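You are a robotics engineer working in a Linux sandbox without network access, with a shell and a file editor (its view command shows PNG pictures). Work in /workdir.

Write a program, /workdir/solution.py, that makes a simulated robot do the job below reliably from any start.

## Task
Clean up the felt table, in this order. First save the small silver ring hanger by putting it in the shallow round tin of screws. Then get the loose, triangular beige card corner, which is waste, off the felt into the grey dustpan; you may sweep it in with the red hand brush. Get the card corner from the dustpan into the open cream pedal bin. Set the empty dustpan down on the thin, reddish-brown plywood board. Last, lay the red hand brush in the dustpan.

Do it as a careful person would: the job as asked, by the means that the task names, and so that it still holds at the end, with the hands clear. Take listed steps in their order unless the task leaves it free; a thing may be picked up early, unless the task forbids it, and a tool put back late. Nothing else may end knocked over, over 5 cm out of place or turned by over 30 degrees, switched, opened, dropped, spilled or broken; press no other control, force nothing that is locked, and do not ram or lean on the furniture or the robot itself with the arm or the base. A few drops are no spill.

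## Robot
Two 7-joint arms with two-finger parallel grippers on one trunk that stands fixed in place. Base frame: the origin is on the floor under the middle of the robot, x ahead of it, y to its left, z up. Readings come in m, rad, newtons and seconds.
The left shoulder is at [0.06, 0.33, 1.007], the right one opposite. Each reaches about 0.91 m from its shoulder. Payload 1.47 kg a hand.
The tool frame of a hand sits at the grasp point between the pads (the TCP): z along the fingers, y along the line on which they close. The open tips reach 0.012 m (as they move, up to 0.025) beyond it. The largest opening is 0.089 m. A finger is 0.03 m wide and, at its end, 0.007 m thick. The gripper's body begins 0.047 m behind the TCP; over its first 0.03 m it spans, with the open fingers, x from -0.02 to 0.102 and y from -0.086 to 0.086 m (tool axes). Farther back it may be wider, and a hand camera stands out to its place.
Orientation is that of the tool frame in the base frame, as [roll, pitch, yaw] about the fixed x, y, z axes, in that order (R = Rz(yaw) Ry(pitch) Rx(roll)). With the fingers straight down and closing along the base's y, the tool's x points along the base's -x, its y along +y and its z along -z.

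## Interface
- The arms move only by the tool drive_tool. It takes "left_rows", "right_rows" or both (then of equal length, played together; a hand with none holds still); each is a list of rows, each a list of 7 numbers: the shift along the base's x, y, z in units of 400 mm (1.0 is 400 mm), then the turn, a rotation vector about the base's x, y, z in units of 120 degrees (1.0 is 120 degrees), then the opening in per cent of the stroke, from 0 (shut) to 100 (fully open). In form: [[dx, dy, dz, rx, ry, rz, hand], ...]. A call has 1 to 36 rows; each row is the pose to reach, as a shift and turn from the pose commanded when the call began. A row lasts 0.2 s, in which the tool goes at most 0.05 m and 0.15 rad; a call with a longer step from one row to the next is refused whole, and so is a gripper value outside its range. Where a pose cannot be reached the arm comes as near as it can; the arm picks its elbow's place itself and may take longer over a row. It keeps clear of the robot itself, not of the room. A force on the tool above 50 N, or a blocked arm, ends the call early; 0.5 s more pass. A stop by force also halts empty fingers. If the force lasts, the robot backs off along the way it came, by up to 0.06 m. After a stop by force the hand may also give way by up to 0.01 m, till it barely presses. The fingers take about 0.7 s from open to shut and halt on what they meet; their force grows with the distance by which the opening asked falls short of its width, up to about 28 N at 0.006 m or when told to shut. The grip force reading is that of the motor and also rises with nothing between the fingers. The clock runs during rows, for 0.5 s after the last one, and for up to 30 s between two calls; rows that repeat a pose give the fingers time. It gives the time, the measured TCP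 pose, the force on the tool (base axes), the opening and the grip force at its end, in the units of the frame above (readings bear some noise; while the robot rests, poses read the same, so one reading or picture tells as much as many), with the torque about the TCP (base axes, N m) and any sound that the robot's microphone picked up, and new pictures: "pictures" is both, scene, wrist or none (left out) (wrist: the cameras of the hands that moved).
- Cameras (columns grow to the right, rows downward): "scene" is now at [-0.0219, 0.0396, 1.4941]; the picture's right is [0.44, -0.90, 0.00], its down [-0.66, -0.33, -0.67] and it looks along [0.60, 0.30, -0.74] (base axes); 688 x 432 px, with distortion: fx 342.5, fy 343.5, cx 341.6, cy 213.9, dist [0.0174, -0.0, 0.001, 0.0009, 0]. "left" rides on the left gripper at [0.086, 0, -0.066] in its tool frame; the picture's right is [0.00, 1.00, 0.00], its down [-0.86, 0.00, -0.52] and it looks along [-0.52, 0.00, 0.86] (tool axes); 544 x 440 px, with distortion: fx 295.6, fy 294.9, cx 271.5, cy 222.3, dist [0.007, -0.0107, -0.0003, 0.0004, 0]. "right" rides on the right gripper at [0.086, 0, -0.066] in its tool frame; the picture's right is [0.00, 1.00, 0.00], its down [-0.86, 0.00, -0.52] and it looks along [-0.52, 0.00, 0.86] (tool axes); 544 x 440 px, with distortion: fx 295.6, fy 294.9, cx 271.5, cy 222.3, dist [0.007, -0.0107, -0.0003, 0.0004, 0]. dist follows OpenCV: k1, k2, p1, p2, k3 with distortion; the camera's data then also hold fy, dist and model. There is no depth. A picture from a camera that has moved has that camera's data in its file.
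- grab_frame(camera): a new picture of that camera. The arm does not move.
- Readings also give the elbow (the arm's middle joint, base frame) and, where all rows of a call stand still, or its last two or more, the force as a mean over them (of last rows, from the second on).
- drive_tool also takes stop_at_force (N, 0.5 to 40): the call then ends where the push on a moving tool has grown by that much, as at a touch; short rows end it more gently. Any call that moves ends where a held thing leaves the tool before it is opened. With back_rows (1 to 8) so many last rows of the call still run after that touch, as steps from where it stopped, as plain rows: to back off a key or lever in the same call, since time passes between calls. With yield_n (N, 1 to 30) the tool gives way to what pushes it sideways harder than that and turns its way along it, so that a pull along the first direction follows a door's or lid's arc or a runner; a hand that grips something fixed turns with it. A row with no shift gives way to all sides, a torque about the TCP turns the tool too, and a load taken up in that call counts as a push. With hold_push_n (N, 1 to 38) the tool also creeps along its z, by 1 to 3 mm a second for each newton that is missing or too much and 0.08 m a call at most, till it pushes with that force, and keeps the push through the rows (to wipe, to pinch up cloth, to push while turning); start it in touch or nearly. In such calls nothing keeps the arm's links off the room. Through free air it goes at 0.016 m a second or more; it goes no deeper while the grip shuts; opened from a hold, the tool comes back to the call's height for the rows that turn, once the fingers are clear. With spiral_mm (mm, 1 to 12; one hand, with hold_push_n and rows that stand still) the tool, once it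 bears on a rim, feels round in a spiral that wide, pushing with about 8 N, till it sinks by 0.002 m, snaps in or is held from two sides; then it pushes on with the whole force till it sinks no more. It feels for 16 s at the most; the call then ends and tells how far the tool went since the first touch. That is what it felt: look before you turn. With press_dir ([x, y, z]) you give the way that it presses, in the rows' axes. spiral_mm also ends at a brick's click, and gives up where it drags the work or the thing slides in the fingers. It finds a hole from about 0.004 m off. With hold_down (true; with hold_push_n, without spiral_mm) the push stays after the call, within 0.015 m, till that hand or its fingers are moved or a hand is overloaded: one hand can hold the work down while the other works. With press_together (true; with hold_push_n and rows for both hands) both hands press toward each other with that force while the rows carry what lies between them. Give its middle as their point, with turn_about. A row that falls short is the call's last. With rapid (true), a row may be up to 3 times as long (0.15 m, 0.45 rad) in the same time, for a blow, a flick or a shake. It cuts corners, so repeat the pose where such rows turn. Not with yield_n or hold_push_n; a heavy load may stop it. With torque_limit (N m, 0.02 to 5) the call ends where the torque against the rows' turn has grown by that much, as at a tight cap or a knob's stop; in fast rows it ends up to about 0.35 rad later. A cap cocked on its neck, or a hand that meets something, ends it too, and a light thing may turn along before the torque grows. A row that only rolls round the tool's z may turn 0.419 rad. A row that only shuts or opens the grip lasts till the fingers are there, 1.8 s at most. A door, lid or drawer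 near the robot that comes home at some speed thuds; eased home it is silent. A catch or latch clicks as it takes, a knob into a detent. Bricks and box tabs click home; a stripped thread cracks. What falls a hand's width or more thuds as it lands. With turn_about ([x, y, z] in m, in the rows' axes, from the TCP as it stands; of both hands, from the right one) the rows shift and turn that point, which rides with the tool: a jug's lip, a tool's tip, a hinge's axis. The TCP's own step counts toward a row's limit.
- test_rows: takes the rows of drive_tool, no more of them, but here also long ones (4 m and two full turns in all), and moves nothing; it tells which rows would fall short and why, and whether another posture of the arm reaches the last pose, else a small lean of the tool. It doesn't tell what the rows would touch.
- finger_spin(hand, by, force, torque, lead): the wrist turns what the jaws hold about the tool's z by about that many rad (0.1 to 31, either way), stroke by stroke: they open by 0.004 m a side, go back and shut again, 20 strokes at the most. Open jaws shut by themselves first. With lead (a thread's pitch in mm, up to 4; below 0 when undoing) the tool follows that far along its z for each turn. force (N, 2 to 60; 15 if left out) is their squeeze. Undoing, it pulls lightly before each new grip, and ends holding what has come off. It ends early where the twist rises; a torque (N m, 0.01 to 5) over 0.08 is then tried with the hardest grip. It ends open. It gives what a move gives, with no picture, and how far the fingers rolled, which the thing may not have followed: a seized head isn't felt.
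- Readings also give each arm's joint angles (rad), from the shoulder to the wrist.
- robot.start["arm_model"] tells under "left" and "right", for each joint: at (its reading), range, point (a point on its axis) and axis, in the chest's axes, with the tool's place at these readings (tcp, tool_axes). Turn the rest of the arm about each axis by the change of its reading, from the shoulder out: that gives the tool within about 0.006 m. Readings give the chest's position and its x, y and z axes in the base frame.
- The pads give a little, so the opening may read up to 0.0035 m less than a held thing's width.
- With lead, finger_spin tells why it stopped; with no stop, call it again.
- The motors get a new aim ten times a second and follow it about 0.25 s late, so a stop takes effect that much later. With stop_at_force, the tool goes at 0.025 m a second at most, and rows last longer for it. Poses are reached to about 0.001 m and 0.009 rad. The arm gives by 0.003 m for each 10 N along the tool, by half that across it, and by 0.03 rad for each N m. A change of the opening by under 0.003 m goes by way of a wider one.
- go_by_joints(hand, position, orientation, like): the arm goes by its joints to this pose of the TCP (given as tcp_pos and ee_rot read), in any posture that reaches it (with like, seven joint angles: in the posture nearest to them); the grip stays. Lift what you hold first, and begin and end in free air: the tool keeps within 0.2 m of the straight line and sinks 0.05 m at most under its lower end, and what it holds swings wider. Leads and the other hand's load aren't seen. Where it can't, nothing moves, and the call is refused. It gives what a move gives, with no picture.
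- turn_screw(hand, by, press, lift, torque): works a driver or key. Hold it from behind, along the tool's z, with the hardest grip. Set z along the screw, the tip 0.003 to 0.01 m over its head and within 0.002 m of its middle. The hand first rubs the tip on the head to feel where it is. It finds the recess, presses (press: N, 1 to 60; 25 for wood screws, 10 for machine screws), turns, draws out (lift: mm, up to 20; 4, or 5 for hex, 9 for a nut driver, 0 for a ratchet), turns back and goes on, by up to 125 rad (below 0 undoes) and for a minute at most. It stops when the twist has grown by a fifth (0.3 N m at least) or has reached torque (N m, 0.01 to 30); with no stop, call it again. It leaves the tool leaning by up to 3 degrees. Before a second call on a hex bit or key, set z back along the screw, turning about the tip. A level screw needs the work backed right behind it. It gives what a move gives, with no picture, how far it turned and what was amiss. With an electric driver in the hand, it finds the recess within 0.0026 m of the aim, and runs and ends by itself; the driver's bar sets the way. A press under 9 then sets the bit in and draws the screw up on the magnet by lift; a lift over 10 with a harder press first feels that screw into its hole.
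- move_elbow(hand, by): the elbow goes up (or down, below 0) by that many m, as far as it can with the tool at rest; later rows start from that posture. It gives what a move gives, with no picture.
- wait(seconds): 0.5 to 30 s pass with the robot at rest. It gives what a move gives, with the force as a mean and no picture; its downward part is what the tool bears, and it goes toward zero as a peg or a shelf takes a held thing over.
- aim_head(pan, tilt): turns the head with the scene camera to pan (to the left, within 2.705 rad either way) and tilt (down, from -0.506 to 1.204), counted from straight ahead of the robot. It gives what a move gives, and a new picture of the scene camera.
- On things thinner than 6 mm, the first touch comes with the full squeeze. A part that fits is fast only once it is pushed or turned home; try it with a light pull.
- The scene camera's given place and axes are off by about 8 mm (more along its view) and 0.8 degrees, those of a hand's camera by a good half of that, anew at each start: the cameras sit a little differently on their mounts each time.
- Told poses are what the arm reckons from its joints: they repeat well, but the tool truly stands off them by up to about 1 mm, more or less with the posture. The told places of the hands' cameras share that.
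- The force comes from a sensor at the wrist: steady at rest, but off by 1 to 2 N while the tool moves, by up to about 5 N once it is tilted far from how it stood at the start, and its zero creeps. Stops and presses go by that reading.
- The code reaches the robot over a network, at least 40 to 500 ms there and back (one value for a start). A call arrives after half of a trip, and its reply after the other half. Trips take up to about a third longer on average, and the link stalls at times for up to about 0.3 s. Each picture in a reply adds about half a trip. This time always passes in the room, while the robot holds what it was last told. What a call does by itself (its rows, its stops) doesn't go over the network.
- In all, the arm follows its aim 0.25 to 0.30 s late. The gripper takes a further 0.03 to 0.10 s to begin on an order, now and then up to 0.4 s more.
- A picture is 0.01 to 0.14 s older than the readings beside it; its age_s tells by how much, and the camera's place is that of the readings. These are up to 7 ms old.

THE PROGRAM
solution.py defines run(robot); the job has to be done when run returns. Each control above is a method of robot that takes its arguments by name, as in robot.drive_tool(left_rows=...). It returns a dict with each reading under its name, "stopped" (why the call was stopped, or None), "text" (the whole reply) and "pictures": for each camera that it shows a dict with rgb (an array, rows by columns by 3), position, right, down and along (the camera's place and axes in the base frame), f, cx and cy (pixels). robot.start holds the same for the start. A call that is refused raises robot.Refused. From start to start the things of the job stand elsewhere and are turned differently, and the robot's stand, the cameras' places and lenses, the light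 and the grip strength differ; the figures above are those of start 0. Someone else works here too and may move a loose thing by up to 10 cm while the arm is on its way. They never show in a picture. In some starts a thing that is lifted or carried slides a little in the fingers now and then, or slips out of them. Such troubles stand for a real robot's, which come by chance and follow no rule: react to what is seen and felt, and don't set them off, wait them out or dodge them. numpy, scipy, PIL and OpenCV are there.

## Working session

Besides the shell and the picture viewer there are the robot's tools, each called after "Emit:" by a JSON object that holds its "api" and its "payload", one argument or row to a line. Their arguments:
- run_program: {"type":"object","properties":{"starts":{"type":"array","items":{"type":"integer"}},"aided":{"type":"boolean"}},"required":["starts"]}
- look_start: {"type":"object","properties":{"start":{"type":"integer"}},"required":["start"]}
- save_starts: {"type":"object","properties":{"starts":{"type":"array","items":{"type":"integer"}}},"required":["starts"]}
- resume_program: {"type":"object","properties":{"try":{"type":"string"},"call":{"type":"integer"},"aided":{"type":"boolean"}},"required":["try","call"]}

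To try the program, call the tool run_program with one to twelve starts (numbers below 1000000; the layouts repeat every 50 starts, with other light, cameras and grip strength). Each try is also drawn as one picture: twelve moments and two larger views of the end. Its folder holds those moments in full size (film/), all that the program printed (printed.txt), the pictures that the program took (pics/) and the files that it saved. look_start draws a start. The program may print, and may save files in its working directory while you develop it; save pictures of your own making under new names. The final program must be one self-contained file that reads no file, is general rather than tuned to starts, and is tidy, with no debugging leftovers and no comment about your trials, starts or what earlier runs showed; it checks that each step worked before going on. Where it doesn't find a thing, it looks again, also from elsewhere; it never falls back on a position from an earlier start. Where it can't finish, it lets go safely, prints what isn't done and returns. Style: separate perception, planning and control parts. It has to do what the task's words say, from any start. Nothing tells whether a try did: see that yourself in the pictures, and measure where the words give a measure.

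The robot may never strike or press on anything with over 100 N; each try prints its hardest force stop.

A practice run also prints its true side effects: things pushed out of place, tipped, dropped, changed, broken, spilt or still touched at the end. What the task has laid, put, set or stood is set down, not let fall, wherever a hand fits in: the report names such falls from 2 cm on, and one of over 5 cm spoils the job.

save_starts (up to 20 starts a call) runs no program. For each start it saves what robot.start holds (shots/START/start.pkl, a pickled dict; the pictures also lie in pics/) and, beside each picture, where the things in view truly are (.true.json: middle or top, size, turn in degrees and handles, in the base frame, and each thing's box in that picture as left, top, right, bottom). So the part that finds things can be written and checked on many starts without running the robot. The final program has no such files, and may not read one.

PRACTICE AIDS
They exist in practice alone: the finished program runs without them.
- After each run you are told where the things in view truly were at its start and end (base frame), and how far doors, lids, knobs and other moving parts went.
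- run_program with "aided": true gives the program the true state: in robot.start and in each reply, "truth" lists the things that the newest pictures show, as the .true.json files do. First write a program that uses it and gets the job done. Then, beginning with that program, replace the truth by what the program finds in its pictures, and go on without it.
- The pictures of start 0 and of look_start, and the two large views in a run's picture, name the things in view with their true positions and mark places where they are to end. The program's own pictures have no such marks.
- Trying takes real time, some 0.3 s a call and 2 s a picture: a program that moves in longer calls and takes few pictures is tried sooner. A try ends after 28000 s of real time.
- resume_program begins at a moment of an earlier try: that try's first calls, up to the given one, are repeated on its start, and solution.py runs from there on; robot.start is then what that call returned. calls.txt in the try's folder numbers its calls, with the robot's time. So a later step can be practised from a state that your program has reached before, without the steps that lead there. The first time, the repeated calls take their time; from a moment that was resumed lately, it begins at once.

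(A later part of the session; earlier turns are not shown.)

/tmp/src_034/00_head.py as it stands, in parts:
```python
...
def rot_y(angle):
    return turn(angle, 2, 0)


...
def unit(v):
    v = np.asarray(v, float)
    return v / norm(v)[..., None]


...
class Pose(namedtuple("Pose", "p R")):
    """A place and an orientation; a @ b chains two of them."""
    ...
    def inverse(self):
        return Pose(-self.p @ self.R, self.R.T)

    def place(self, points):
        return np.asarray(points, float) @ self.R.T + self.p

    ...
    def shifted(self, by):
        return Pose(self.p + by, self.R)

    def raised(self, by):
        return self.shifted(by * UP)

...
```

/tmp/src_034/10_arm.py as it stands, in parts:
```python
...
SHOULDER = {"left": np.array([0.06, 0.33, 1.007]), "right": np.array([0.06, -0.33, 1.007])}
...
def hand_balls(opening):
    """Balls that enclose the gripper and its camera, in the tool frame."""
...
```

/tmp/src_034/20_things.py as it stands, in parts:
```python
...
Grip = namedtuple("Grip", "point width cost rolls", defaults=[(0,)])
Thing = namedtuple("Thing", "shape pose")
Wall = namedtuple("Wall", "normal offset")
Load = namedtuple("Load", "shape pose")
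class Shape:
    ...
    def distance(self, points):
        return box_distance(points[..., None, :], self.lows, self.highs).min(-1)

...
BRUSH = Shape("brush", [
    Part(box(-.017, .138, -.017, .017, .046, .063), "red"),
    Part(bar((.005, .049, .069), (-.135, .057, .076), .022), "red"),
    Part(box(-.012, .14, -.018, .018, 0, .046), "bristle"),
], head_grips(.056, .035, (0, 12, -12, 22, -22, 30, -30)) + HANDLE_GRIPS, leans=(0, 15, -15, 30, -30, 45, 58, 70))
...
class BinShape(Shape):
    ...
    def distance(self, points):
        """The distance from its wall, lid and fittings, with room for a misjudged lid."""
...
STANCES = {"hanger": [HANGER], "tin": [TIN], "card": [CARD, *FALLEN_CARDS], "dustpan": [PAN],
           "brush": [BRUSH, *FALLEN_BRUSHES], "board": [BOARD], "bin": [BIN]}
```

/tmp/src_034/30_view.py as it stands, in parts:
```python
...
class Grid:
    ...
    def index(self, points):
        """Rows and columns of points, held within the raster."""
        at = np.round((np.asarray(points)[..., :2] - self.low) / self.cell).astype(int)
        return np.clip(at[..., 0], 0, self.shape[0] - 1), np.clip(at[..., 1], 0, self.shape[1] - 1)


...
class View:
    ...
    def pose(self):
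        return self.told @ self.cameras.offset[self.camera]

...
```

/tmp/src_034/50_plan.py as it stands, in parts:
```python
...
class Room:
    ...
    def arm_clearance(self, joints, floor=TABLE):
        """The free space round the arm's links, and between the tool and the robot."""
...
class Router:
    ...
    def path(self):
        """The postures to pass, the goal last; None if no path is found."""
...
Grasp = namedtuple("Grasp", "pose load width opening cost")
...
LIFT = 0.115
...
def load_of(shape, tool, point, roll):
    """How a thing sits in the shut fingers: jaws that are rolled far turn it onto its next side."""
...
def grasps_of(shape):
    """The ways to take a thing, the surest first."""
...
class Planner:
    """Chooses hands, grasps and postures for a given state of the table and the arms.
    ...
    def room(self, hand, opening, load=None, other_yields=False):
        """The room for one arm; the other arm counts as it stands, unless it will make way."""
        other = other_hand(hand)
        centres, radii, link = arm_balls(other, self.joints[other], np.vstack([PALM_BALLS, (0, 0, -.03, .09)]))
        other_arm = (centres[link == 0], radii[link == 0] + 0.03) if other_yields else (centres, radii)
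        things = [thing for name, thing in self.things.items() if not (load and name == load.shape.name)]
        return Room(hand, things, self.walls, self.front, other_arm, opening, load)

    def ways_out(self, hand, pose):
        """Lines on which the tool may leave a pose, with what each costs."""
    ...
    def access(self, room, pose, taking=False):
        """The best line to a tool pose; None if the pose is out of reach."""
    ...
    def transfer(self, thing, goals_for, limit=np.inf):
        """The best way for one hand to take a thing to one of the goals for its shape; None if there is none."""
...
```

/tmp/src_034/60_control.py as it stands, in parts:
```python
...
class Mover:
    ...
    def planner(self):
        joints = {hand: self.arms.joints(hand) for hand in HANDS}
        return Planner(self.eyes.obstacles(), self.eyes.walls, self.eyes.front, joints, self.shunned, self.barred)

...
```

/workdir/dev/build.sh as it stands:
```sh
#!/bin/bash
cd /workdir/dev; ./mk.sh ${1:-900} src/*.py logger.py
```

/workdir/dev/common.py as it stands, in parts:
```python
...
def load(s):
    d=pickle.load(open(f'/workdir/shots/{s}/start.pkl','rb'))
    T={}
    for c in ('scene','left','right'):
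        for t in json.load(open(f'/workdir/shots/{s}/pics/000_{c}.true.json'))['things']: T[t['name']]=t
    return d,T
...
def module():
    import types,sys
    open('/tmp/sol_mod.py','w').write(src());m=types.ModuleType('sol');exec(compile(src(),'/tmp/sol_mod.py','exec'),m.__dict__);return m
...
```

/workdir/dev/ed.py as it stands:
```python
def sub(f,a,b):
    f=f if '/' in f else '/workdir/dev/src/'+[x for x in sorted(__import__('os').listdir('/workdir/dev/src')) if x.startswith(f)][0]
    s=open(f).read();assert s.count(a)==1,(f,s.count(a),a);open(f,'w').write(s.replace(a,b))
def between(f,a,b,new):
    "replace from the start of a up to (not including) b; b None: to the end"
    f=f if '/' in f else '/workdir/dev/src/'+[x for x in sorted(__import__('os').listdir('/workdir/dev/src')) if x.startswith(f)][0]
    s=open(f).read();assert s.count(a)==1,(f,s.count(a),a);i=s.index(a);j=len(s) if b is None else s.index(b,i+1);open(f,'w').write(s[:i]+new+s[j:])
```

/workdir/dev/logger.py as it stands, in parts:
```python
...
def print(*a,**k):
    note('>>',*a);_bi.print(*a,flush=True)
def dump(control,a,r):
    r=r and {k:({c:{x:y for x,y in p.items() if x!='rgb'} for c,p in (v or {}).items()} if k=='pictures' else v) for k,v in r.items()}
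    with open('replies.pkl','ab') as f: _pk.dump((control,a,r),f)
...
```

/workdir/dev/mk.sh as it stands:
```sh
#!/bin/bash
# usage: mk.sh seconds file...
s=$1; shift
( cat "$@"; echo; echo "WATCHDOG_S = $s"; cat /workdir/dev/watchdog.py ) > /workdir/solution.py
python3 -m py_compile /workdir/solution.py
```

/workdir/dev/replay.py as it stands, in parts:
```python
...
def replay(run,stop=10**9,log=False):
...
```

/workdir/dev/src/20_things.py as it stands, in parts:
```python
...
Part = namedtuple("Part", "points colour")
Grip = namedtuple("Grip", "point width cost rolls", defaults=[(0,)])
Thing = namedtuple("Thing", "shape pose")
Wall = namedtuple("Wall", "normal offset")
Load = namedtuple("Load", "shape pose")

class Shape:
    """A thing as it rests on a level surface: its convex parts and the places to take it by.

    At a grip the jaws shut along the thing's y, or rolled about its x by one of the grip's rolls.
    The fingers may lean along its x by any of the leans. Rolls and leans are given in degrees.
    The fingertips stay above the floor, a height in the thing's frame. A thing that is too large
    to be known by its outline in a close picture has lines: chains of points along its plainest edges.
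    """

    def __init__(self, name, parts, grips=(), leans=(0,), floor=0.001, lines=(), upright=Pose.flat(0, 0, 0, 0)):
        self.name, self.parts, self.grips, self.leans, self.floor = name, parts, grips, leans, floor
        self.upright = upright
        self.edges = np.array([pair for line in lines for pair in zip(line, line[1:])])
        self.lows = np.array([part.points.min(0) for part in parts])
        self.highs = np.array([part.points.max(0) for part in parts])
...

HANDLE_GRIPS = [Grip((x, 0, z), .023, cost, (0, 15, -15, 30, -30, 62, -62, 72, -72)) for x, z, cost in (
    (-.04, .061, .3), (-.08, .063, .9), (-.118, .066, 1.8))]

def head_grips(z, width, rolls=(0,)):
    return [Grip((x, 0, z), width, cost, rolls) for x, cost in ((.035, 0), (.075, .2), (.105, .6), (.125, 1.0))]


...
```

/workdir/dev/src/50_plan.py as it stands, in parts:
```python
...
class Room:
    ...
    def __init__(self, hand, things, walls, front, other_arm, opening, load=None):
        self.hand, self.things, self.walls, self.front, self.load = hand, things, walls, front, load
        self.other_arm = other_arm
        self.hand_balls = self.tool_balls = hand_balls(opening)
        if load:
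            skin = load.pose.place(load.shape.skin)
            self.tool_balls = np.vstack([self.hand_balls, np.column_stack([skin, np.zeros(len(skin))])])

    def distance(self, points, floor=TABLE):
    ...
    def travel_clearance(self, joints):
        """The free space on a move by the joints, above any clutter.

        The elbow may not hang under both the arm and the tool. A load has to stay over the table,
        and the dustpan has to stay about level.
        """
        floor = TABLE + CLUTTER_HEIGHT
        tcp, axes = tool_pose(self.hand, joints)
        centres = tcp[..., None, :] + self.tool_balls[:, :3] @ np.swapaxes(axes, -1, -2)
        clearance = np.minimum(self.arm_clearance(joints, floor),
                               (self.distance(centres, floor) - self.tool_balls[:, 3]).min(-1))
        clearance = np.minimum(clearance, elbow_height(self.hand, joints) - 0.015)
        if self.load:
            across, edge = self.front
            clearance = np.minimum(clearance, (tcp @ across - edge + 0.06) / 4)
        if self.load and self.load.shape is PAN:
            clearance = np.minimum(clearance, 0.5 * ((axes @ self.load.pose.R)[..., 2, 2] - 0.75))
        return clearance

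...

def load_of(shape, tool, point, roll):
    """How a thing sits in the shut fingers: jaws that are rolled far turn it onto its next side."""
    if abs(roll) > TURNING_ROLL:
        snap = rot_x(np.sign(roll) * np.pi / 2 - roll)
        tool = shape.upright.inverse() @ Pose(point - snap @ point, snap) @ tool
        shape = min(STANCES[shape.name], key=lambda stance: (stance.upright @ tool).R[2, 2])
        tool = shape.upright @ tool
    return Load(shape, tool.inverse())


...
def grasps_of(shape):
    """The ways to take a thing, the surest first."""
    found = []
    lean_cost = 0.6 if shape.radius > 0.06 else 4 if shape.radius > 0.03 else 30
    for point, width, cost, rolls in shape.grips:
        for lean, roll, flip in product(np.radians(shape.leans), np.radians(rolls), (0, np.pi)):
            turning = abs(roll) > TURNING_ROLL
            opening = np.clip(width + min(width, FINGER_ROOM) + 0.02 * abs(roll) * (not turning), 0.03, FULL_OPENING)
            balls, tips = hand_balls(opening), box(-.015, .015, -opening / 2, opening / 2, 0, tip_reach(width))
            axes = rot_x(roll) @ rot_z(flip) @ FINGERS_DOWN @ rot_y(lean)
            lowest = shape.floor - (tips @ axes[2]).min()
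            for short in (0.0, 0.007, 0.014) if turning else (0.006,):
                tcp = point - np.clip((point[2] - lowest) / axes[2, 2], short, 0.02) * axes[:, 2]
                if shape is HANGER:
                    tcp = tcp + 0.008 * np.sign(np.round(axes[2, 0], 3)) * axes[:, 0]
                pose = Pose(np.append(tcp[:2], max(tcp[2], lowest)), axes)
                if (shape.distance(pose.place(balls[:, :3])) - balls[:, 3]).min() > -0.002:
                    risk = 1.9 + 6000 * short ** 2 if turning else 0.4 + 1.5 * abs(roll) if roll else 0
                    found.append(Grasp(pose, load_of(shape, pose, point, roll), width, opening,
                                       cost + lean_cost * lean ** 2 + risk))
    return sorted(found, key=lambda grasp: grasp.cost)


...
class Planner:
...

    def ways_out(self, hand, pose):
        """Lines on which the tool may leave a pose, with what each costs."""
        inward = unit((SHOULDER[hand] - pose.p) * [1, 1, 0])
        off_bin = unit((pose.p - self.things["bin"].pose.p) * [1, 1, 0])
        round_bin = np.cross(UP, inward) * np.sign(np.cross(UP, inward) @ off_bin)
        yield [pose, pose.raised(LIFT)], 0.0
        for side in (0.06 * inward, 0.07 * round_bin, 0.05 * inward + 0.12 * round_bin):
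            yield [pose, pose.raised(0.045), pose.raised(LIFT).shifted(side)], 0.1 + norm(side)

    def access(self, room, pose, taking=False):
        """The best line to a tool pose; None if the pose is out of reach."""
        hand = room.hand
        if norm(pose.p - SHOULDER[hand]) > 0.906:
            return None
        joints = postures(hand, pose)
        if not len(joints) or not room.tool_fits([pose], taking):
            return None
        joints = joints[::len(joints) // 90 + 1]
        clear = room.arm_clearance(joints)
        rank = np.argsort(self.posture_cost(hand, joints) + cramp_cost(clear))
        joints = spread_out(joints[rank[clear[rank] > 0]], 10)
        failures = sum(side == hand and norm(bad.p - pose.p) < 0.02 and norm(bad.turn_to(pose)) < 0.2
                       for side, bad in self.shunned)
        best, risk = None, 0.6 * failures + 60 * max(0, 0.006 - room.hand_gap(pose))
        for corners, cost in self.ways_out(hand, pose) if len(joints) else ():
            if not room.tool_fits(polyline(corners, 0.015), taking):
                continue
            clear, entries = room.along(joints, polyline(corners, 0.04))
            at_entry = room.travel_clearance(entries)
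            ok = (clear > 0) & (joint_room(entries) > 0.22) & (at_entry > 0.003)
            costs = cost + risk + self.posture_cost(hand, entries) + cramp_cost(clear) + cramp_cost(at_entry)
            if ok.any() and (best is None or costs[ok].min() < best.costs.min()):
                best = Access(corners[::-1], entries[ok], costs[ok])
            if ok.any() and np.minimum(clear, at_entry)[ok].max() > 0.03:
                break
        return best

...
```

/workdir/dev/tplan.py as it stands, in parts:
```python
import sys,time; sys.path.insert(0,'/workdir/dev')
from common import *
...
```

```bash
cd /workdir/dev && export OMP_NUM_THREADS=1 && (timeout 500 python tplan.py $(seq 0 19) > /tmp/pl_a0.txt & timeout 500 python tplan.py $(seq 20 39) > /tmp/pl_a1.txt; wait) ; cat > /tmp/e2.py <<'EOF'
import sys;sys.path.insert(0,'/workdir/dev')
from ed import *
sub('20','Grip = namedtuple("Grip", "point width cost rolls", defaults=[(0,)])','Grip = namedtuple("Grip", "point width cost rolls sag", defaults=[(0,), 0.0])')
sub('20','Load = namedtuple("Load", "shape pose")','Load = namedtuple("Load", "shape pose sag")')
sub('20','''    The fingers may lean along its x by any of the leans. Rolls and leans are given in degrees.
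''','''    The fingers may lean along its x by any of the leans. Rolls and leans are given in degrees.
    A grip's sag is the angle by which the thing's far end may swing down under its own weight.
''')
sub('20','''(0, 15, -15, 30, -30, 62, -62, 72, -72)) for x, z, cost in (
    (-.04, .061, .3), (-.08, .063, .9), (-.118, .066, 1.8))]''','''(0, 15, -15, 30, -30, 62, -62, 72, -72), 0.7) for x, z, cost in (
    (-.04, .061, .3), (-.08, .063, .9), (-.118, .066, 1.8))]''')
sub('20','''    return [Grip((x, 0, z), width, cost, rolls) for x, cost in ((.035, 0), (.075, .2), (.105, .6), (.125, 1.0))]''',
'''    places = ((.035, 0), (.075, .2), (.003, .25), (.105, .6), (.125, 1.0))
    return [Grip((x, 0, z), width, cost, rolls) for x, cost in places]''')
sub('50','''        self.hand_balls = self.tool_balls = hand_balls(opening)
        if load:
            skin = load.pose.place(load.shape.skin)
            self.tool_balls = np.vstack([self.hand_balls, np.column_stack([skin, np.zeros(len(skin))])])
''','''        self.hand_balls = self.tool_balls = self.swung_balls = hand_balls(opening)
        if load:
            skin = np.column_stack([load.pose.place(load.shape.skin), np.zeros(len(load.shape.skin))])
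            self.tool_balls = self.swung_balls = np.vstack([self.hand_balls, skin])
        if load and load.sag:
            skin[:, :3] = skin[:, :3] @ rot_y(load.sag * np.sign(load.pose.R[1, 1])).T
            self.swung_balls = np.vstack([self.tool_balls, skin])
''')
sub('50','''        centres = tcp[..., None, :] + self.tool_balls[:, :3] @ np.swapaxes(axes, -1, -2)
        clearance = np.minimum(self.arm_clearance(joints, floor),
                               (self.distance(centres, floor) - self.tool_balls[:, 3]).min(-1))''','''        centres = tcp[..., None, :] + self.swung_balls[:, :3] @ np.swapaxes(axes, -1, -2)
        clearance = np.minimum(self.arm_clearance(joints, floor),
                               (self.distance(centres, floor) - self.swung_balls[:, 3]).min(-1))''')
sub('50','def load_of(shape, tool, point, roll):','def load_of(shape, tool, point, roll, sag):')
sub('50','    return Load(shape, tool.inverse())','    return Load(shape, tool.inverse(), sag)')
sub('50','    for point, width, cost, rolls in shape.grips:','    for point, width, cost, rolls, sag in shape.grips:')
sub('50','''                    found.append(Grasp(pose, load_of(shape, pose, point, roll), width, opening,
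                                       cost + lean_cost * lean ** 2 + risk))''','''                    found.append(Grasp(pose, load_of(shape, pose, point, roll, sag), width, opening,
                                       cost + lean_cost * lean ** 2 + risk + sag * (not turning)))''')
sub('50','''    def ways_out(self, hand, pose):
        """Lines on which the tool may leave a pose, with what each costs."""
        inward = unit((SHOULDER[hand] - pose.p) * [1, 1, 0])
''','''    def ways_out(self, room, pose):
        """Lines on which the tool may leave a pose, with what each costs."""
        top = pose.raised(LIFT + 0.11 * room.load.sag)
        inward = unit((SHOULDER[room.hand] - pose.p) * [1, 1, 0])
''')
sub('50','        yield [pose, pose.raised(LIFT)], 0.0','        yield [pose, top], 0.0')
sub('50','pose.raised(LIFT).shifted(side)]','top.shifted(side)]')
sub('50','self.ways_out(hand, pose) if len','self.ways_out(room, pose) if len')
EOF
python /tmp/e2.py && grep -n "access(\|Load(" src/*.py
```

```text
src/50_plan.py:230:    return Load(shape, tool.inverse(), sag)
src/50_plan.py:329:    def access(self, room, pose, taking=False):
src/50_plan.py:363:            way = self.access(room, goal.pose @ room.load.pose.inverse())
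src/50_plan.py:382:            way = self.access(room, thing.pose @ grasp.pose, taking=True)
```

```bash
cd /workdir/dev && export OMP_NUM_THREADS=1 && (timeout 500 python tplan.py $(seq 0 19) > /tmp/pl_b0.txt & timeout 500 python tplan.py $(seq 20 39) > /tmp/pl_b1.txt; wait) ; paste <(cat /tmp/pl_a0.txt /tmp/pl_a1.txt | awk -F'|' '{print $1,$6}') <(cat /tmp/pl_b0.txt /tmp/pl_b1.txt | awk -F'|' '{print $6}')
```

```text
 0   brus NONE 0.7s	 brus NONE 0.7s
 1   brus l c1.8 g0.3 l45 x0.03 s0 gc0.4 0s	 brus l c1.8 g0.3 l45 x0.03 s0 gc0.4 0s
 2   brus l c2.5 g0.4 l37 x0.04 s22 gc1.1 1s	 brus l c2.5 g0.4 l37 x0.04 s22 gc1.1 1s
 3   brus l c1.4 g0.3 l45 x0.04 s0 gc0.4 0s	 brus l c1.4 g0.3 l45 x0.04 s0 gc0.4 0s
 4   brus l c1.7 g0.4 l15 x0.07 s0 gc0.2 1s	 brus l c1.7 g0.4 l15 x0.07 s0 gc0.2 1s
 5   brus l c1.3 g0.3 l45 x0.03 s0 gc0.4 0s	 brus l c1.3 g0.3 l45 x0.03 s0 gc0.4 0s
 6   brus l c1.2 g0.3 l15 x0.04 s0 gc0.0 0s	 brus l c1.2 g0.3 l15 x0.04 s0 gc0.0 1s
 7   brus l c1.7 g0.3 l12 x0.04 s-12 gc0.7 1s	 brus l c1.7 g0.3 l12 x0.04 s-12 gc0.7 1s
 8   brus l c5.3 g0.7 l52 x0.12 s-30 gc2.6 3s	 brus l c5.3 g0.7 l52 x0.12 s-30 gc2.6 3s
 9  	
10   brus l c2.5 g0.3 l37 x0.08 s-22 gc1.3 1s	 brus l c2.5 g0.3 l37 x0.08 s-22 gc1.3 1s
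11   brus l c1.9 g0.3 l26 x0.03 s-22 gc1.0 0s	 brus l c1.9 g0.3 l26 x0.03 s-22 gc1.0 0s
12   brus l c1.6 g0.3 l30 x0.07 s0 gc0.4 1s	 brus l c1.6 g0.3 l30 x0.07 s0 gc0.4 0s
13   brus l c1.9 g0.4 l12 x0.04 s12 gc0.7 2s	 brus l c1.9 g0.4 l12 x0.04 s12 gc0.7 2s
14   brus l c2.2 g0.5 l58 x0.08 s0 gc0.8 1s	 brus l c2.2 g0.5 l58 x0.08 s0 gc0.8 1s
15   brus l c3.1 g0.6 l41 x0.08 s-30 gc1.5 2s	 brus l c3.1 g0.6 l41 x0.08 s-30 gc1.5 2s
16   brus l c2.7 g0.4 l30 x0.07 s-30 gc1.4 1s	 brus l c2.7 g0.4 l30 x0.07 s-30 gc1.4 1s
17   brus l c4.5 g0.3 l41 x0.11 s30 gc1.9 1s	 brus l c4.5 g0.3 l41 x0.11 s30 gc1.9 1s
18  	
19   brus l c0.7 g0.3 l 0 x0.04 s0 gc0.0 0s	 brus l c0.7 g0.3 l 0 x0.04 s0 gc0.0 0s
20   brus l c0.7 g0.3 l 0 x0.04 s0 gc0.0 0s	 brus l c0.7 g0.3 l 0 x0.04 s0 gc0.0 0s
21   brus l c1.7 g0.3 l30 x0.07 s0 gc0.4 1s	 brus l c1.7 g0.3 l30 x0.07 s0 gc0.4 1s
22   brus l c1.3 g0.5 l15 x-0.04 s0 gc0.3 0s	 brus l c1.4 g0.5 l30 x0.03 s0 gc0.2 0s
23   brus l c2.5 g0.4 l33 x0.04 s-30 gc1.2 1s	 brus l c2.5 g0.4 l33 x0.04 s-30 gc1.2 1s
24   brus l c0.8 g0.3 l 0 x0.04 s0 gc0.0 0s	 brus l c0.8 g0.3 l 0 x0.04 s0 gc0.0 0s
25   brus l c1.4 g0.3 l15 x0.04 s0 gc0.0 1s	 brus l c1.4 g0.3 l15 x0.04 s0 gc0.0 1s
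26   brus l c3.3 g0.4 l33 x0.03 s30 gc1.2 1s	 brus l c3.3 g0.4 l33 x0.03 s30 gc1.2 1s
27   brus l c3.6 g0.4 l33 x0.07 s-30 gc1.4 1s	 brus l c3.6 g0.4 l33 x0.07 s-30 gc1.4 1s
28   brus l c0.8 g0.3 l 0 x0.04 s0 gc0.0 0s	 brus l c0.8 g0.3 l 0 x0.04 s0 gc0.0 0s
29   brus l c1.9 g0.3 l 0 x0.07 s0 gc0.2 2s	 brus l c1.9 g0.3 l 0 x0.07 s0 gc0.2 2s
30   brus l c0.8 g0.3 l 0 x0.04 s0 gc0.0 0s	 brus l c0.8 g0.3 l 0 x0.04 s0 gc0.0 0s
31  	
32   brus l c3.6 g0.3 l41 x0.08 s-30 gc1.5 1s	 brus l c3.6 g0.3 l41 x0.08 s-30 gc1.5 1s
33   brus l c2.2 g0.4 l21 x-0.04 s-15 gc1.1 1s	 brus l c2.0 g0.3 l45 x-0.00 s0 gc0.6 0s
34   brus l c1.5 g0.6 l30 x0.03 s0 gc0.2 1s	 brus l c1.5 g0.6 l30 x0.03 s0 gc0.2 1s
35   brus l c4.7 g0.8 l62 x-0.04 s-62 gc2.5 2s	 brus l c4.8 g0.8 l63 x-0.04 s62 gc2.5 2s
36   brus l c1.1 g0.3 l15 x0.03 s0 gc0.0 0s	 brus l c1.1 g0.3 l15 x0.03 s0 gc0.0 0s
37   brus l c1.9 g0.6 l30 x0.03 s0 gc0.2 0s	 brus l c1.9 g0.6 l30 x0.03 s0 gc0.2 0s
38   brus l c3.9 g0.5 l59 x0.08 s-12 gc1.5 2s	 brus l c3.9 g0.5 l59 x0.08 s-12 gc1.5 2s
39   brus l c1.5 g0.5 l30 x0.03 s0 gc0.2 1s	 brus l c1.5 g0.5 l30 x0.03 s0 gc0.2 0s
```

```bash
cd /workdir && dev/build.sh 1200 && echo built
```

```text
built
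```

Emit:
{"api": "run_program", "payload": {
  "starts": [172,159,132,133,134,135,136,137,138,139,158,179],
  "aided": true
}}

```text
start 172: the program ran to its end; ended at 247 s after 141 calls; force stops 0; side effects: none; picture: runs/036_start172/film.png
truly, at the start (base frame, m): picture hanger middle [0.489, 0.28, 0.807], turned 0.0 degrees; screw tin middle [0.502, -0.105, 0.807], turned 14.0 degrees; card corner middle [0.42, -0.3, 0.813], turned -59.0 degrees; dustpan middle [0.37, 0.188, 0.832], turned -90.0 degrees; pedal bin middle [0.357, 0.573, 0.972], turned 89.0 degrees; plywood backing board middle [0.76, 0.237, 0.802], turned -173.0 degrees; hand brush middle [0.787, 0.556, 0.839], turned 43.0 degrees; pedal bin lid middle [0.209, 0.577, 1.274], turned to 94.0 degrees (shut 0.0, open 94.0)
truly, at the end (base frame, m): picture hanger middle [0.505, -0.101, 0.811], turned -49.0 degrees; screw tin middle [0.502, -0.105, 0.807], turned 14.0 degrees; dustpan middle [0.754, 0.239, 0.836], turned -171.0 degrees; pedal bin middle [0.357, 0.573, 0.972], turned 89.0 degrees; plywood backing board middle [0.76, 0.237, 0.802], turned -173.0 degrees; hand brush middle [0.713, 0.266, 0.846], turned -110.0 degrees; pedal bin lid middle [0.209, 0.577, 1.274], turned to 94.0 degrees (shut 0.0, open 94.0)
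truly, parts that move: pedal bin lid turns from 0 (shut) to 94 (open) degrees: 94 at the start, 94 to 94 on the way, 94 at the end; pedal turns from 0 (shut) to 6 (open) degrees: -0 at the start, -0 to -0 on the way, -0 at the end; stapler base turns from 170 (shut) to 0 (open) degrees: 0.2 at the start, 0.2 to 0.2 on the way, 0.2 at the end; stapler handle turns from 0 (shut) to 8 (open) degrees: -0 at the start, -0 to -0 on the way, -0 at the end
The table is cleaned up.

start 159: the program ran to its end; ended at 460 s after 255 calls; force stops 0; side effects: none; picture: runs/036_start159/film.png
truly, at the start (base frame, m): picture hanger middle [0.545, -0.572, 0.807], turned -45.0 degrees; screw tin middle [0.308, -0.901, 0.807], turned 70.0 degrees; card corner middle [0.221, -0.779, 0.813], turned 97.0 degrees; dustpan middle [0.395, -0.553, 0.832], turned -135.0 degrees; pedal bin middle [0.569, -0.251, 0.972], turned 144.0 degrees; plywood backing board middle [0.728, -0.799, 0.802], turned 130.0 degrees; pedal bin lid middle [0.482, -0.37, 1.274], turned to 94.0 degrees (shut 0.0, open 94.0)
truly, at the end (base frame, m): dustpan middle [0.727, -0.789, 0.836], turned 130.0 degrees; pedal bin middle [0.569, -0.251, 0.972], turned 144.0 degrees; plywood backing board middle [0.728, -0.799, 0.802], turned 130.0 degrees; hand brush middle [0.883, -0.388, 0.839], turned -17.0 degrees; pedal bin lid middle [0.482, -0.37, 1.274], turned to 94.0 degrees (shut 0.0, open 94.0); garden painting middle [1.097, -0.379, 1.222], turned -45.0 degrees
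truly, parts that move: pedal bin lid turns from 0 (shut) to 94 (open) degrees: 94 at the start, 94 to 94 on the way, 94 at the end; pedal turns from 0 (shut) to 6 (open) degrees: -0 at the start, -0 to -0 on the way, -0 at the end; stapler base turns from 170 (shut) to 0 (open) degrees: 0.2 at the start, 0.2 to 0.2 on the way, 0.2 at the end; stapler handle turns from 0 (shut) to 8 (open) degrees: -0 at the start, -0 to -0 on the way, -0 at the end
relay brush direct 12.0 None 0s
Trying again: no hand can take the brush to the dustpan.
relay brush direct 12.0 None 0s
Trying again: no hand can take the brush to the dustpan.
relay brush direct 12.0 None 0s
Trying again: no hand can take the brush to the dustpan.
relay brush direct 12.0 None 0s
Trying again: no hand can take the brush to the dustpan.
relay brush direct 12.0 None 0s
Trying again: no hand can take the brush to the dustpan.
relay brush direct 12.0 None 0s
Trying again: no hand can take the brush to the dustpan.
relay brush direct 12.0 None 0s
Trying again: no hand can take the brush to the dustpan.
relay brush direct 12.0 None 0s
Trying again: no hand can take the brush to the dustpan.
relay brush direct 12.0 None 0s
Trying again: no hand can take the brush to the dustpan.
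relay brush direct 12.0 None 1s
Trying again: no hand can take the brush to the dustpan.
relay brush direct 12.0 None 1s
Trying again: no hand can take the brush to the dustpan.
relay brush direct 12.0 None 0s
Trying again: no hand can take the brush to the dustpan.
relay brush direct 12.0 None 0s
Trying again: no hand can take the brush to the dustpan.
relay brush direct 12.0 None 1s
Trying again: no hand can take the brush to the dustpan.
relay brush direct 12.0 None 1s
Trying again: no hand can take the brush to the dustpan.
relay brush direct 12.0 None 1s
Trying again: no hand can take the brush to the dustpan.
relay brush direct 12.0 None 1s
Trying again: no hand can take the brush to the dustpan.
relay brush direct 12.0 None 1s
Stopping: no hand can take the brush to the dustpan, and too much has gone wrong.
Not done: lay the brush in the dustpan.

start 132: the program ran to its end; ended at 243 s after 128 calls; force stops 0; side effects: none; picture: runs/036_start132/film.png
truly, at the start (base frame, m): picture hanger middle [0.489, 0.28, 0.807], turned 0.0 degrees; screw tin middle [0.538, -0.153, 0.807], turned -5.0 degrees; card corner middle [0.42, -0.038, 0.813], turned -28.0 degrees; dustpan middle [0.37, 0.188, 0.832], turned -90.0 degrees; pedal bin middle [0.3, 0.507, 0.972], turned -2.0 degrees; plywood backing board middle [0.764, 0.288, 0.802], turned 78.0 degrees; hand brush middle [0.908, 0.598, 0.839], turned 160.0 degrees; pedal bin lid middle [0.304, 0.655, 1.274], turned to 94.0 degrees (shut 0.0, open 94.0)
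truly, at the end (base frame, m): picture hanger middle [0.54, -0.149, 0.813], turned 32.0 degrees; screw tin middle [0.538, -0.153, 0.807], turned -5.0 degrees; dustpan middle [0.765, 0.283, 0.836], turned 77.0 degrees; pedal bin middle [0.3, 0.507, 0.972], turned -2.0 degrees; plywood backing board middle [0.764, 0.288, 0.802], turned 78.0 degrees; hand brush middle [0.792, 0.286, 0.848], turned 159.0 degrees; pedal bin lid middle [0.304, 0.655, 1.274], turned to 94.0 degrees (shut 0.0, open 94.0); pedal middle [0.296, 0.357, 0.839], turned to -0.0 degrees (shut 0.0, open 6.0)
truly, parts that move: pedal bin lid turns from 0 (shut) to 94 (open) degrees: 94 at the start, 94 to 94 on the way, 94 at the end; pedal turns from 0 (shut) to 6 (open) degrees: -0 at the start, -0 to -0 on the way, -0 at the end; stapler base turns from 170 (shut) to 0 (open) degrees: 0.2 at the start, 0.2 to 0.2 on the way, 0.2 at the end; stapler handle turns from 0 (shut) to 8 (open) degrees: -0 at the start, -0 to -0 on the way, -0 at the end
The table is cleaned up.

start 133: the program ran to its end; ended at 235 s after 132 calls; force stops 0; side effects: none; picture: runs/036_start133/film.png
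truly, at the start (base frame, m): picture hanger middle [0.489, 0.38, 0.807], turned 0.0 degrees; screw tin middle [0.484, 0.007, 0.807], turned 22.0 degrees; card corner middle [0.403, -0.223, 0.813], turned 44.0 degrees; dustpan middle [0.37, 0.288, 0.832], turned -90.0 degrees; pedal bin middle [0.311, 0.668, 0.972], turned -26.0 degrees; plywood backing board middle [0.7, 0.35, 0.802], turned -90.0 degrees; hand brush middle [0.804, 0.658, 0.839], turned -23.0 degrees
truly, at the end (base frame, m): picture hanger middle [0.483, 0.012, 0.811], turned -36.0 degrees; screw tin middle [0.484, 0.007, 0.807], turned 22.0 degrees; dustpan middle [0.697, 0.35, 0.836], turned 90.0 degrees; pedal bin middle [0.311, 0.668, 0.972], turned -26.0 degrees; plywood backing board middle [0.7, 0.35, 0.802], turned -90.0 degrees; hand brush middle [0.683, 0.371, 0.846], turned 45.0 degrees; pedal bin lid middle [0.376, 0.801, 1.274], turned to 94.0 degrees (shut 0.0, open 94.0)
truly, parts that move: pedal turns from 0 (shut) to 6 (open) degrees: -0 at the start, -0 to -0 on the way, -0 at the end; stapler base turns from 170 (shut) to 0 (open) degrees: 0.2 at the start, 0.2 to 0.2 on the way, 0.2 at the end; stapler handle turns from 0 (shut) to 8 (open) degrees: -0 at the start, -0 to -0 on the way, -0 at the end; pedal bin lid turns from 0 (shut) to 94 (open) degrees: 94 at the start, 94 to 94 on the way, 94 at the end
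The table is cleaned up.

start 134: the program ran to its end; ended at 277 s after 166 calls; force stops 0; side effects: none; picture: runs/036_start134/film.png
truly, at the start (base frame, m): picture hanger middle [0.49, 0.23, 0.807], turned 0.0 degrees; screw tin middle [0.568, -0.129, 0.807], turned -1.0 degrees; card corner middle [0.271, -0.335, 0.813], turned -100.0 degrees; dustpan middle [0.37, 0.138, 0.832], turned -90.0 degrees; pedal bin middle [0.33, 0.537, 0.972], turned -100.0 degrees; plywood backing board middle [0.768, 0.22, 0.802], turned -11.0 degrees; hand brush middle [0.748, 0.519, 0.839], turned -6.0 degrees; pedal bin lid middle [0.476, 0.51, 1.274], turned to 94.0 degrees (shut 0.0, open 94.0)
truly, at the end (base frame, m): picture hanger middle [0.568, -0.122, 0.813], turned 65.0 degrees; screw tin middle [0.568, -0.129, 0.807], turned -1.0 degrees; dustpan middle [0.761, 0.22, 0.836], turned 170.0 degrees; pedal bin middle [0.33, 0.537, 0.972], turned -100.0 degrees; plywood backing board middle [0.768, 0.22, 0.802], turned -11.0 degrees; hand brush middle [0.723, 0.197, 0.846], turned 110.0 degrees; pedal bin lid middle [0.476, 0.51, 1.274], turned to 94.0 degrees (shut 0.0, open 94.0); pedal middle [0.183, 0.564, 0.839], turned to -0.0 degrees (shut 0.0, open 6.0)
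truly, parts that move: pedal bin lid turns from 0 (shut) to 94 (open) degrees: 94 at the start, 94 to 94 on the way, 94 at the end; stapler base turns from 170 (shut) to 0 (open) degrees: 0.2 at the start, 0.2 to 0.2 on the way, 0.2 at the end; stapler handle turns from 0 (shut) to 8 (open) degrees: -0 at the start, -0 to -0 on the way, -0 at the end; pedal turns from 0 (shut) to 6 (open) degrees: -0 at the start, -0 to -0 on the way, -0 at the end
The table is cleaned up.

start 135: the program ran to its end; ended at 223 s after 133 calls; force stops 0; side effects: none; picture: runs/036_start135/film.png
truly, at the start (base frame, m): picture hanger middle [0.489, 0.38, 0.807], turned 0.0 degrees; screw tin middle [0.562, 0.139, 0.807], turned 17.0 degrees; card corner middle [0.434, -0.118, 0.813], turned -95.0 degrees; dustpan middle [0.37, 0.288, 0.832], turned -90.0 degrees; pedal bin middle [0.387, 0.656, 0.972], turned 31.0 degrees; plywood backing board middle [0.872, 0.393, 0.802], turned -2.0 degrees; hand brush middle [0.87, 0.688, 0.839], turned -68.0 degrees
truly, at the end (base frame, m): picture hanger middle [0.564, 0.145, 0.811], turned -29.0 degrees; screw tin middle [0.562, 0.139, 0.807], turned 17.0 degrees; dustpan middle [0.875, 0.393, 0.836], turned 179.0 degrees; pedal bin middle [0.387, 0.656, 0.972], turned 31.0 degrees; plywood backing board middle [0.872, 0.393, 0.802], turned -2.0 degrees; hand brush middle [0.773, 0.362, 0.826], turned 62.0 degrees; pedal bin lid middle [0.311, 0.783, 1.274], turned to 94.0 degrees (shut 0.0, open 94.0)
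truly, parts that move: pedal turns from 0 (shut) to 6 (open) degrees: -0 at the start, -0 to -0 on the way, -0 at the end; stapler base turns from 170 (shut) to 0 (open) degrees: 0.2 at the start, 0.2 to 0.2 on the way, 0.2 at the end; stapler handle turns from 0 (shut) to 8 (open) degrees: -0 at the start, -0 to -0 on the way, -0 at the end; pedal bin lid turns from 0 (shut) to 94 (open) degrees: 94 at the start, 94 to 94 on the way, 94 at the end; lamp switch turns from -12 (shut) to 12 (open) degrees: 12 at the start, 12 to 12 on the way, 12 at the end
relay brush direct 4.8 None 0s
The table is cleaned up.

start 136: the program ran to its end; ended at 280 s after 158 calls; force stops 0; side effects: none; picture: runs/036_start136/film.png
truly, at the start (base frame, m): picture hanger middle [0.489, 0.28, 0.807], turned 0.0 degrees; screw tin middle [0.528, -0.104, 0.807], turned 122.0 degrees; card corner middle [0.281, -0.294, 0.813], turned -170.0 degrees; dustpan middle [0.37, 0.188, 0.832], turned -90.0 degrees; pedal bin middle [0.337, 0.59, 0.972], turned 8.0 degrees; plywood backing board middle [0.7, 0.25, 0.802], turned -90.0 degrees; hand brush middle [0.705, 0.605, 0.839], turned -2.0 degrees
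truly, at the end (base frame, m): picture hanger middle [0.531, -0.102, 0.813], turned -33.0 degrees; screw tin middle [0.528, -0.104, 0.807], turned 122.0 degrees; dustpan middle [0.696, 0.252, 0.836], turned 91.0 degrees; pedal bin middle [0.337, 0.59, 0.972], turned 8.0 degrees; plywood backing board middle [0.7, 0.25, 0.802], turned -90.0 degrees; hand brush middle [0.68, 0.268, 0.846], turned 47.0 degrees; pedal bin lid middle [0.316, 0.736, 1.274], turned to 94.0 degrees (shut 0.0, open 94.0)
truly, parts that move: pedal turns from 0 (shut) to 6 (open) degrees: -0 at the start, -0 to -0 on the way, -0 at the end; stapler base turns from 170 (shut) to 0 (open) degrees: 0.2 at the start, 0.2 to 0.2 on the way, 0.2 at the end; stapler handle turns from 0 (shut) to 8 (open) degrees: -0 at the start, -0 to -0 on the way, -0 at the end; pedal bin lid turns from 0 (shut) to 94 (open) degrees: 94 at the start, 94 to 94 on the way, 94 at the end
Trying again: the way down is not free.
The table is cleaned up.

start 137: the program ran to its end; ended at 210 s after 123 calls; force stops 0; side effects: none; picture: runs/036_start137/film.png
truly, at the start (base frame, m): picture hanger middle [0.539, 0.43, 0.807], turned 0.0 degrees; screw tin middle [0.528, 0.02, 0.807], turned -25.0 degrees; card corner middle [0.283, 0.077, 0.813], turned 21.0 degrees; dustpan middle [0.42, 0.338, 0.832], turned -90.0 degrees; pedal bin middle [0.331, 0.695, 0.972], turned 94.0 degrees; plywood backing board middle [0.819, 0.429, 0.802], turned 170.0 degrees; hand brush middle [0.71, 0.747, 0.839], turned 18.0 degrees
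truly, at the end (base frame, m): picture hanger middle [0.533, 0.019, 0.813], turned -88.0 degrees; screw tin middle [0.528, 0.02, 0.807], turned -25.0 degrees; dustpan middle [0.819, 0.427, 0.836], turned 171.0 degrees; pedal bin middle [0.331, 0.695, 0.972], turned 94.0 degrees; plywood backing board middle [0.819, 0.429, 0.802], turned 171.0 degrees; hand brush middle [0.746, 0.473, 0.847], turned -70.0 degrees; pedal bin lid middle [0.183, 0.685, 1.274], turned to 94.0 degrees (shut 0.0, open 94.0)
truly, parts that move: stapler base turns from 170 (shut) to 0 (open) degrees: 0.2 at the start, 0.2 to 0.2 on the way, 0.2 at the end; pedal turns from 0 (shut) to 6 (open) degrees: -0 at the start, -0 to -0 on the way, -0 at the end; pedal bin lid turns from 0 (shut) to 94 (open) degrees: 94 at the start, 94 to 94 on the way, 94 at the end; stapler handle turns from 0 (shut) to 8 (open) degrees: -0 at the start, -0 to -0 on the way, -0 at the end
The table is cleaned up.

start 138: the program ran to its end; ended at 229 s after 131 calls; force stops 0; side effects: none; picture: runs/036_start138/film.png
truly, at the start (base frame, m): picture hanger middle [0.539, 0.33, 0.807], turned 0.0 degrees; screw tin middle [0.553, -0.041, 0.807], turned -136.0 degrees; card corner middle [0.27, -0.239, 0.813], turned 93.0 degrees; dustpan middle [0.42, 0.238, 0.832], turned -90.0 degrees; pedal bin middle [0.426, 0.592, 0.972], turned 62.0 degrees; plywood backing board middle [0.75, 0.3, 0.802], turned -90.0 degrees; hand brush middle [0.969, 0.616, 0.839], turned 180.0 degrees; pedal bin lid middle [0.295, 0.661, 1.274], turned to 94.0 degrees (shut 0.0, open 94.0)
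truly, at the end (base frame, m): screw tin middle [0.553, -0.041, 0.807], turned -136.0 degrees; dustpan middle [0.746, 0.3, 0.836], turned 90.0 degrees; pedal bin middle [0.426, 0.592, 0.972], turned 62.0 degrees; plywood backing board middle [0.75, 0.3, 0.802], turned -90.0 degrees; hand brush middle [0.802, 0.337, 0.847], turned 179.0 degrees; pedal bin lid middle [0.295, 0.661, 1.274], turned to 94.0 degrees (shut 0.0, open 94.0)
truly, parts that move: pedal bin lid turns from 0 (shut) to 94 (open) degrees: 94 at the start, 94 to 94 on the way, 94 at the end; pedal turns from 0 (shut) to 6 (open) degrees: -0 at the start, -0 to -0 on the way, -0 at the end; stapler base turns from 170 (shut) to 0 (open) degrees: 0.2 at the start, 0.2 to 0.2 on the way, 0.2 at the end; stapler handle turns from 0 (shut) to 8 (open) degrees: -0 at the start, -0 to -0 on the way, -0 at the end
Trying again: the way down is not free.
The table is cleaned up.

start 139: the program ran to its end; ended at 257 s after 143 calls; force stops 0; side effects: none; picture: runs/036_start139/film.png
truly, at the start (base frame, m): picture hanger middle [0.489, 0.23, 0.807], turned 0.0 degrees; screw tin middle [0.511, -0.162, 0.807], turned 19.0 degrees; card corner middle [0.372, -0.32, 0.813], turned -83.0 degrees; dustpan middle [0.37, 0.138, 0.832], turned -90.0 degrees; pedal bin middle [0.327, 0.518, 0.972], turned -86.0 degrees; plywood backing board middle [0.735, 0.238, 0.802], turned 178.0 degrees; hand brush middle [0.768, 0.466, 0.839], turned -11.0 degrees; pedal bin lid middle [0.475, 0.528, 1.274], turned to 94.0 degrees (shut 0.0, open 94.0)
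truly, at the end (base frame, m): picture hanger middle [0.515, -0.16, 0.811], turned -42.0 degrees; screw tin middle [0.511, -0.162, 0.807], turned 19.0 degrees; dustpan middle [0.732, 0.235, 0.836], turned 178.0 degrees; pedal bin middle [0.327, 0.518, 0.972], turned -86.0 degrees; plywood backing board middle [0.735, 0.238, 0.802], turned 178.0 degrees; hand brush middle [0.7, 0.279, 0.846], turned -92.0 degrees; pedal bin lid middle [0.475, 0.528, 1.274], turned to 94.0 degrees (shut 0.0, open 94.0); pedal middle [0.177, 0.508, 0.839], turned to -0.0 degrees (shut 0.0, open 6.0)
truly, parts that move: pedal bin lid turns from 0 (shut) to 94 (open) degrees: 94 at the start, 94 to 94 on the way, 94 at the end; pedal turns from 0 (shut) to 6 (open) degrees: -0 at the start, -0 to -0 on the way, -0 at the end; stapler base turns from 170 (shut) to 0 (open) degrees: 0.2 at the start, 0.2 to 0.2 on the way, 0.2 at the end; stapler handle turns from 0 (shut) to 8 (open) degrees: -0 at the start, -0 to -0 on the way, -0 at the end
The table is cleaned up.

start 158: the program ran to its end; ended at 316 s after 191 calls; force stops 0; side effects: none; picture: runs/036_start158/film.png
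truly, at the start (base frame, m): picture hanger middle [0.539, 0.23, 0.807], turned 0.0 degrees; screw tin middle [0.52, -0.109, 0.807], turned -123.0 degrees; card corner middle [0.389, -0.264, 0.813], turned -59.0 degrees; dustpan middle [0.42, 0.138, 0.832], turned -90.0 degrees; pedal bin middle [0.363, 0.488, 0.972], turned -97.0 degrees; plywood backing board middle [0.825, 0.294, 0.802], turned 112.0 degrees; hand brush middle [0.689, 0.647, 0.839], turned 3.0 degrees; pedal bin lid middle [0.51, 0.469, 1.274], turned to 94.0 degrees (shut 0.0, open 94.0)
truly, at the end (base frame, m): picture hanger middle [0.529, -0.116, 0.813], turned -51.0 degrees; screw tin middle [0.52, -0.109, 0.807], turned -123.0 degrees; dustpan middle [0.823, 0.292, 0.836], turned 111.0 degrees; pedal bin middle [0.363, 0.488, 0.972], turned -97.0 degrees; plywood backing board middle [0.825, 0.294, 0.802], turned 112.0 degrees; hand brush middle [0.784, 0.371, 0.847], turned -24.0 degrees; pedal bin lid middle [0.51, 0.469, 1.274], turned to 94.0 degrees (shut 0.0, open 94.0)
truly, parts that move: pedal bin lid turns from 0 (shut) to 94 (open) degrees: 94 at the start, 94 to 94 on the way, 94 at the end; pedal turns from 0 (shut) to 6 (open) degrees: -0 at the start, -0 to -0 on the way, -0 at the end; stapler base turns from 170 (shut) to 0 (open) degrees: 0.2 at the start, 0.2 to 0.2 on the way, 0.2 at the end; stapler handle turns from 0 (shut) to 8 (open) degrees: -0 at the start, -0 to -0 on the way, -0 at the end
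Trying again: the fingers did not get hold of the hanger.
relay brush direct 5.1 None 0s
The table is cleaned up.

start 179: the program ran to its end; ended at 226 s after 134 calls; force stops 0; side effects: none; picture: runs/036_start179/film.png
truly, at the start (base frame, m): picture hanger middle [0.489, 0.28, 0.807], turned 0.0 degrees; screw tin middle [0.465, -0.076, 0.807], turned 53.0 degrees; card corner middle [0.336, -0.224, 0.813], turned -113.0 degrees; dustpan middle [0.37, 0.188, 0.832], turned -90.0 degrees; pedal bin middle [0.364, 0.584, 0.972], turned -86.0 degrees; plywood backing board middle [0.7, 0.25, 0.802], turned -90.0 degrees; hand brush middle [0.662, 0.588, 0.839], turned -45.0 degrees
truly, at the end (base frame, m): picture hanger middle [0.459, -0.073, 0.811], turned -4.0 degrees; screw tin middle [0.465, -0.076, 0.807], turned 53.0 degrees; dustpan middle [0.698, 0.25, 0.836], turned 90.0 degrees; pedal bin middle [0.364, 0.584, 0.972], turned -86.0 degrees; plywood backing board middle [0.7, 0.25, 0.802], turned -90.0 degrees; hand brush middle [0.709, 0.272, 0.846], turned 135.0 degrees; pedal bin lid middle [0.512, 0.595, 1.274], turned to 94.0 degrees (shut 0.0, open 94.0); pedal middle [0.214, 0.573, 0.839], turned to -0.0 degrees (shut 0.0, open 6.0)
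truly, parts that move: pedal turns from 0 (shut) to 6 (open) degrees: -0 at the start, -0 to -0 on the way, -0 at the end; stapler base turns from 170 (shut) to 0 (open) degrees: 0.2 at the start, 0.2 to 0.2 on the way, 0.2 at the end; stapler handle turns from 0 (shut) to 8 (open) degrees: -0 at the start, -0 to -0 on the way, -0 at the end; pedal bin lid turns from 0 (shut) to 94 (open) degrees: 94 at the start, 94 to 94 on the way, 94 at the end
The table is cleaned up.
```

```bash
cd /workdir/dev && grep -n "=====\|>>" ../runs/036_start159/log.txt | cut -c1-100 | head -24; grep -n -m1 "relay brush" -B14 ../runs/036_start159/log.txt | cut -c1-150
```

```text
40:===== take hanger None
56:===== put hanger tin
67:===== look hanger None
72:===== take card None
88:===== put card dustpan
99:===== look card None
103:===== take card None
114:===== put card bin
129:===== look card None
169:===== take dustpan None
187:===== put dustpan board
204:===== look dustpan None
207:===== look brush None
303:>> relay brush direct 12.0 None 0s
310:>> Trying again: no hand can take the brush to the dustpan.
313:>> relay brush direct 12.0 None 0s
318:>> Trying again: no hand can take the brush to the dustpan.
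321:>> relay brush direct 12.0 None 0s
326:>> Trying again: no hand can take the brush to the dustpan.
329:>> relay brush direct 12.0 None 0s
334:>> Trying again: no hand can take the brush to the dustpan.
337:>> relay brush direct 12.0 None 0s
342:>> Trying again: no hand can take the brush to the dustpan.
345:>> relay brush direct 12.0 None 0s
289-190  363.1 go_by r p[ 0.455 -0.543  1.435] w0.0888 g0 F[-0.1 -0.6  0.8] 
290-191  364.9 go_by r p[ 0.428 -0.553  1.414] w0.0888 g0 F[0.2 0.1 1. ] dq[ 0.56 -0.01 -0.53  0.   -0.02  0.    0.01] 
291-  route 3 0.03 [0.061 0.062] 0.4s
292-192  367.7 go_by r p[ 0.33  -0.659  1.407] w0.0888 g0 F[ 0.1 -0.1  0.6] 
293-193  369.2 go_by r p[ 0.195 -0.735  1.409] w0.0888 g0 F[ 0.2 -0.3  0.5] 
294-194  371.7 go_by r p[ 0.392 -0.752  1.247] w0.0888 g0 F[ 0.2 -0.2  0.4] 
295-195  374.2 go_by r p[ 0.457 -0.763  0.956] w0.0888 g0 F[0.6 0.2 0.7] 
296-196  375.8 go_by r p[ 0.551 -0.678  0.966] w0.0888 g0 F[0.7 0.2 0.8] 
297-197  377.5 go_by r p[ 0.619 -0.599  1.021] w0.0888 g0 F[ 0.1 -0.1  0.8] 
298-198  379.2 go_by r p[ 0.655 -0.545  1.111] w0.0888 g0 F[ 0.2  0.4 -0.4] 
299-199    0.0 grab_ right
300-  find brush 4/-2
301-  transfer None 0.9s
302-  transfer None 0.5s
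303:>> relay brush direct 12.0 None 0s
```

```bash
cd /workdir/dev && cat > t159.py <<'EOF'
import sys;sys.path.insert(0,'/workdir/dev')
import replay as R
from common import *
S,job=R.replay('036_start159',stop=200)
P=job.handler.planner();E=job.eyes;th=E.things['brush']
pickle.dump(({k:(S.STANCES[k].index(v.shape),v.pose.p,v.pose.R) for k,v in E.things.items()},[tuple(w) for w in E.walls],E.front,P.joints),open('/tmp/t159.pkl','wb'))
EOF
OMP_NUM_THREADS=1 timeout 500 python t159.py | tail -2; cat > t159b.py <<'EOF'
import sys;sys.path.insert(0,'/workdir/dev')
from common import *
S=module();T,W,F,J=pickle.load(open('/tmp/t159.pkl','rb'))
th={k:S.Thing(S.STANCES[k][i],S.Pose(p,R)) for k,(i,p,R) in T.items()};P=S.Planner(th,[S.Wall(*w) for w in W],F,J)
G0=list(S.BRUSH.grips)
for sag in (0,0.15,0.3,0.45,0.7):
    S.BRUSH.grips=[g._replace(sag=sag) if g.sag else g for g in G0];S.grasps_of.cache_clear()
    ok=[]
    for g in S.grasps_of(S.BRUSH):
        w=P.access(P.room('right',g.opening,g.load,True),th['brush'].pose@g.pose,True)
        if w: ok.append((round(g.pose.p[0],2),round(np.degrees(np.arccos(-g.pose.R[2,2]))),round(np.degrees(np.arcsin(g.pose.R[2,1]))),round(g.cost+w.costs.min(),1)))
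    x=P.transfer(th['brush'],S.partial(S.brush_goals_in_pan,th['dustpan']));print(sag,x and round(x.cost,1),[tuple(map(float,o)) for o in ok][:8])
EOF
OMP_NUM_THREADS=1 timeout 200 python t159b.py
```

```text
stopped at (200, 'drive_tool')
0 None []
0.15 None []
0.3 None []
0.45 None []
0.7 None []
```

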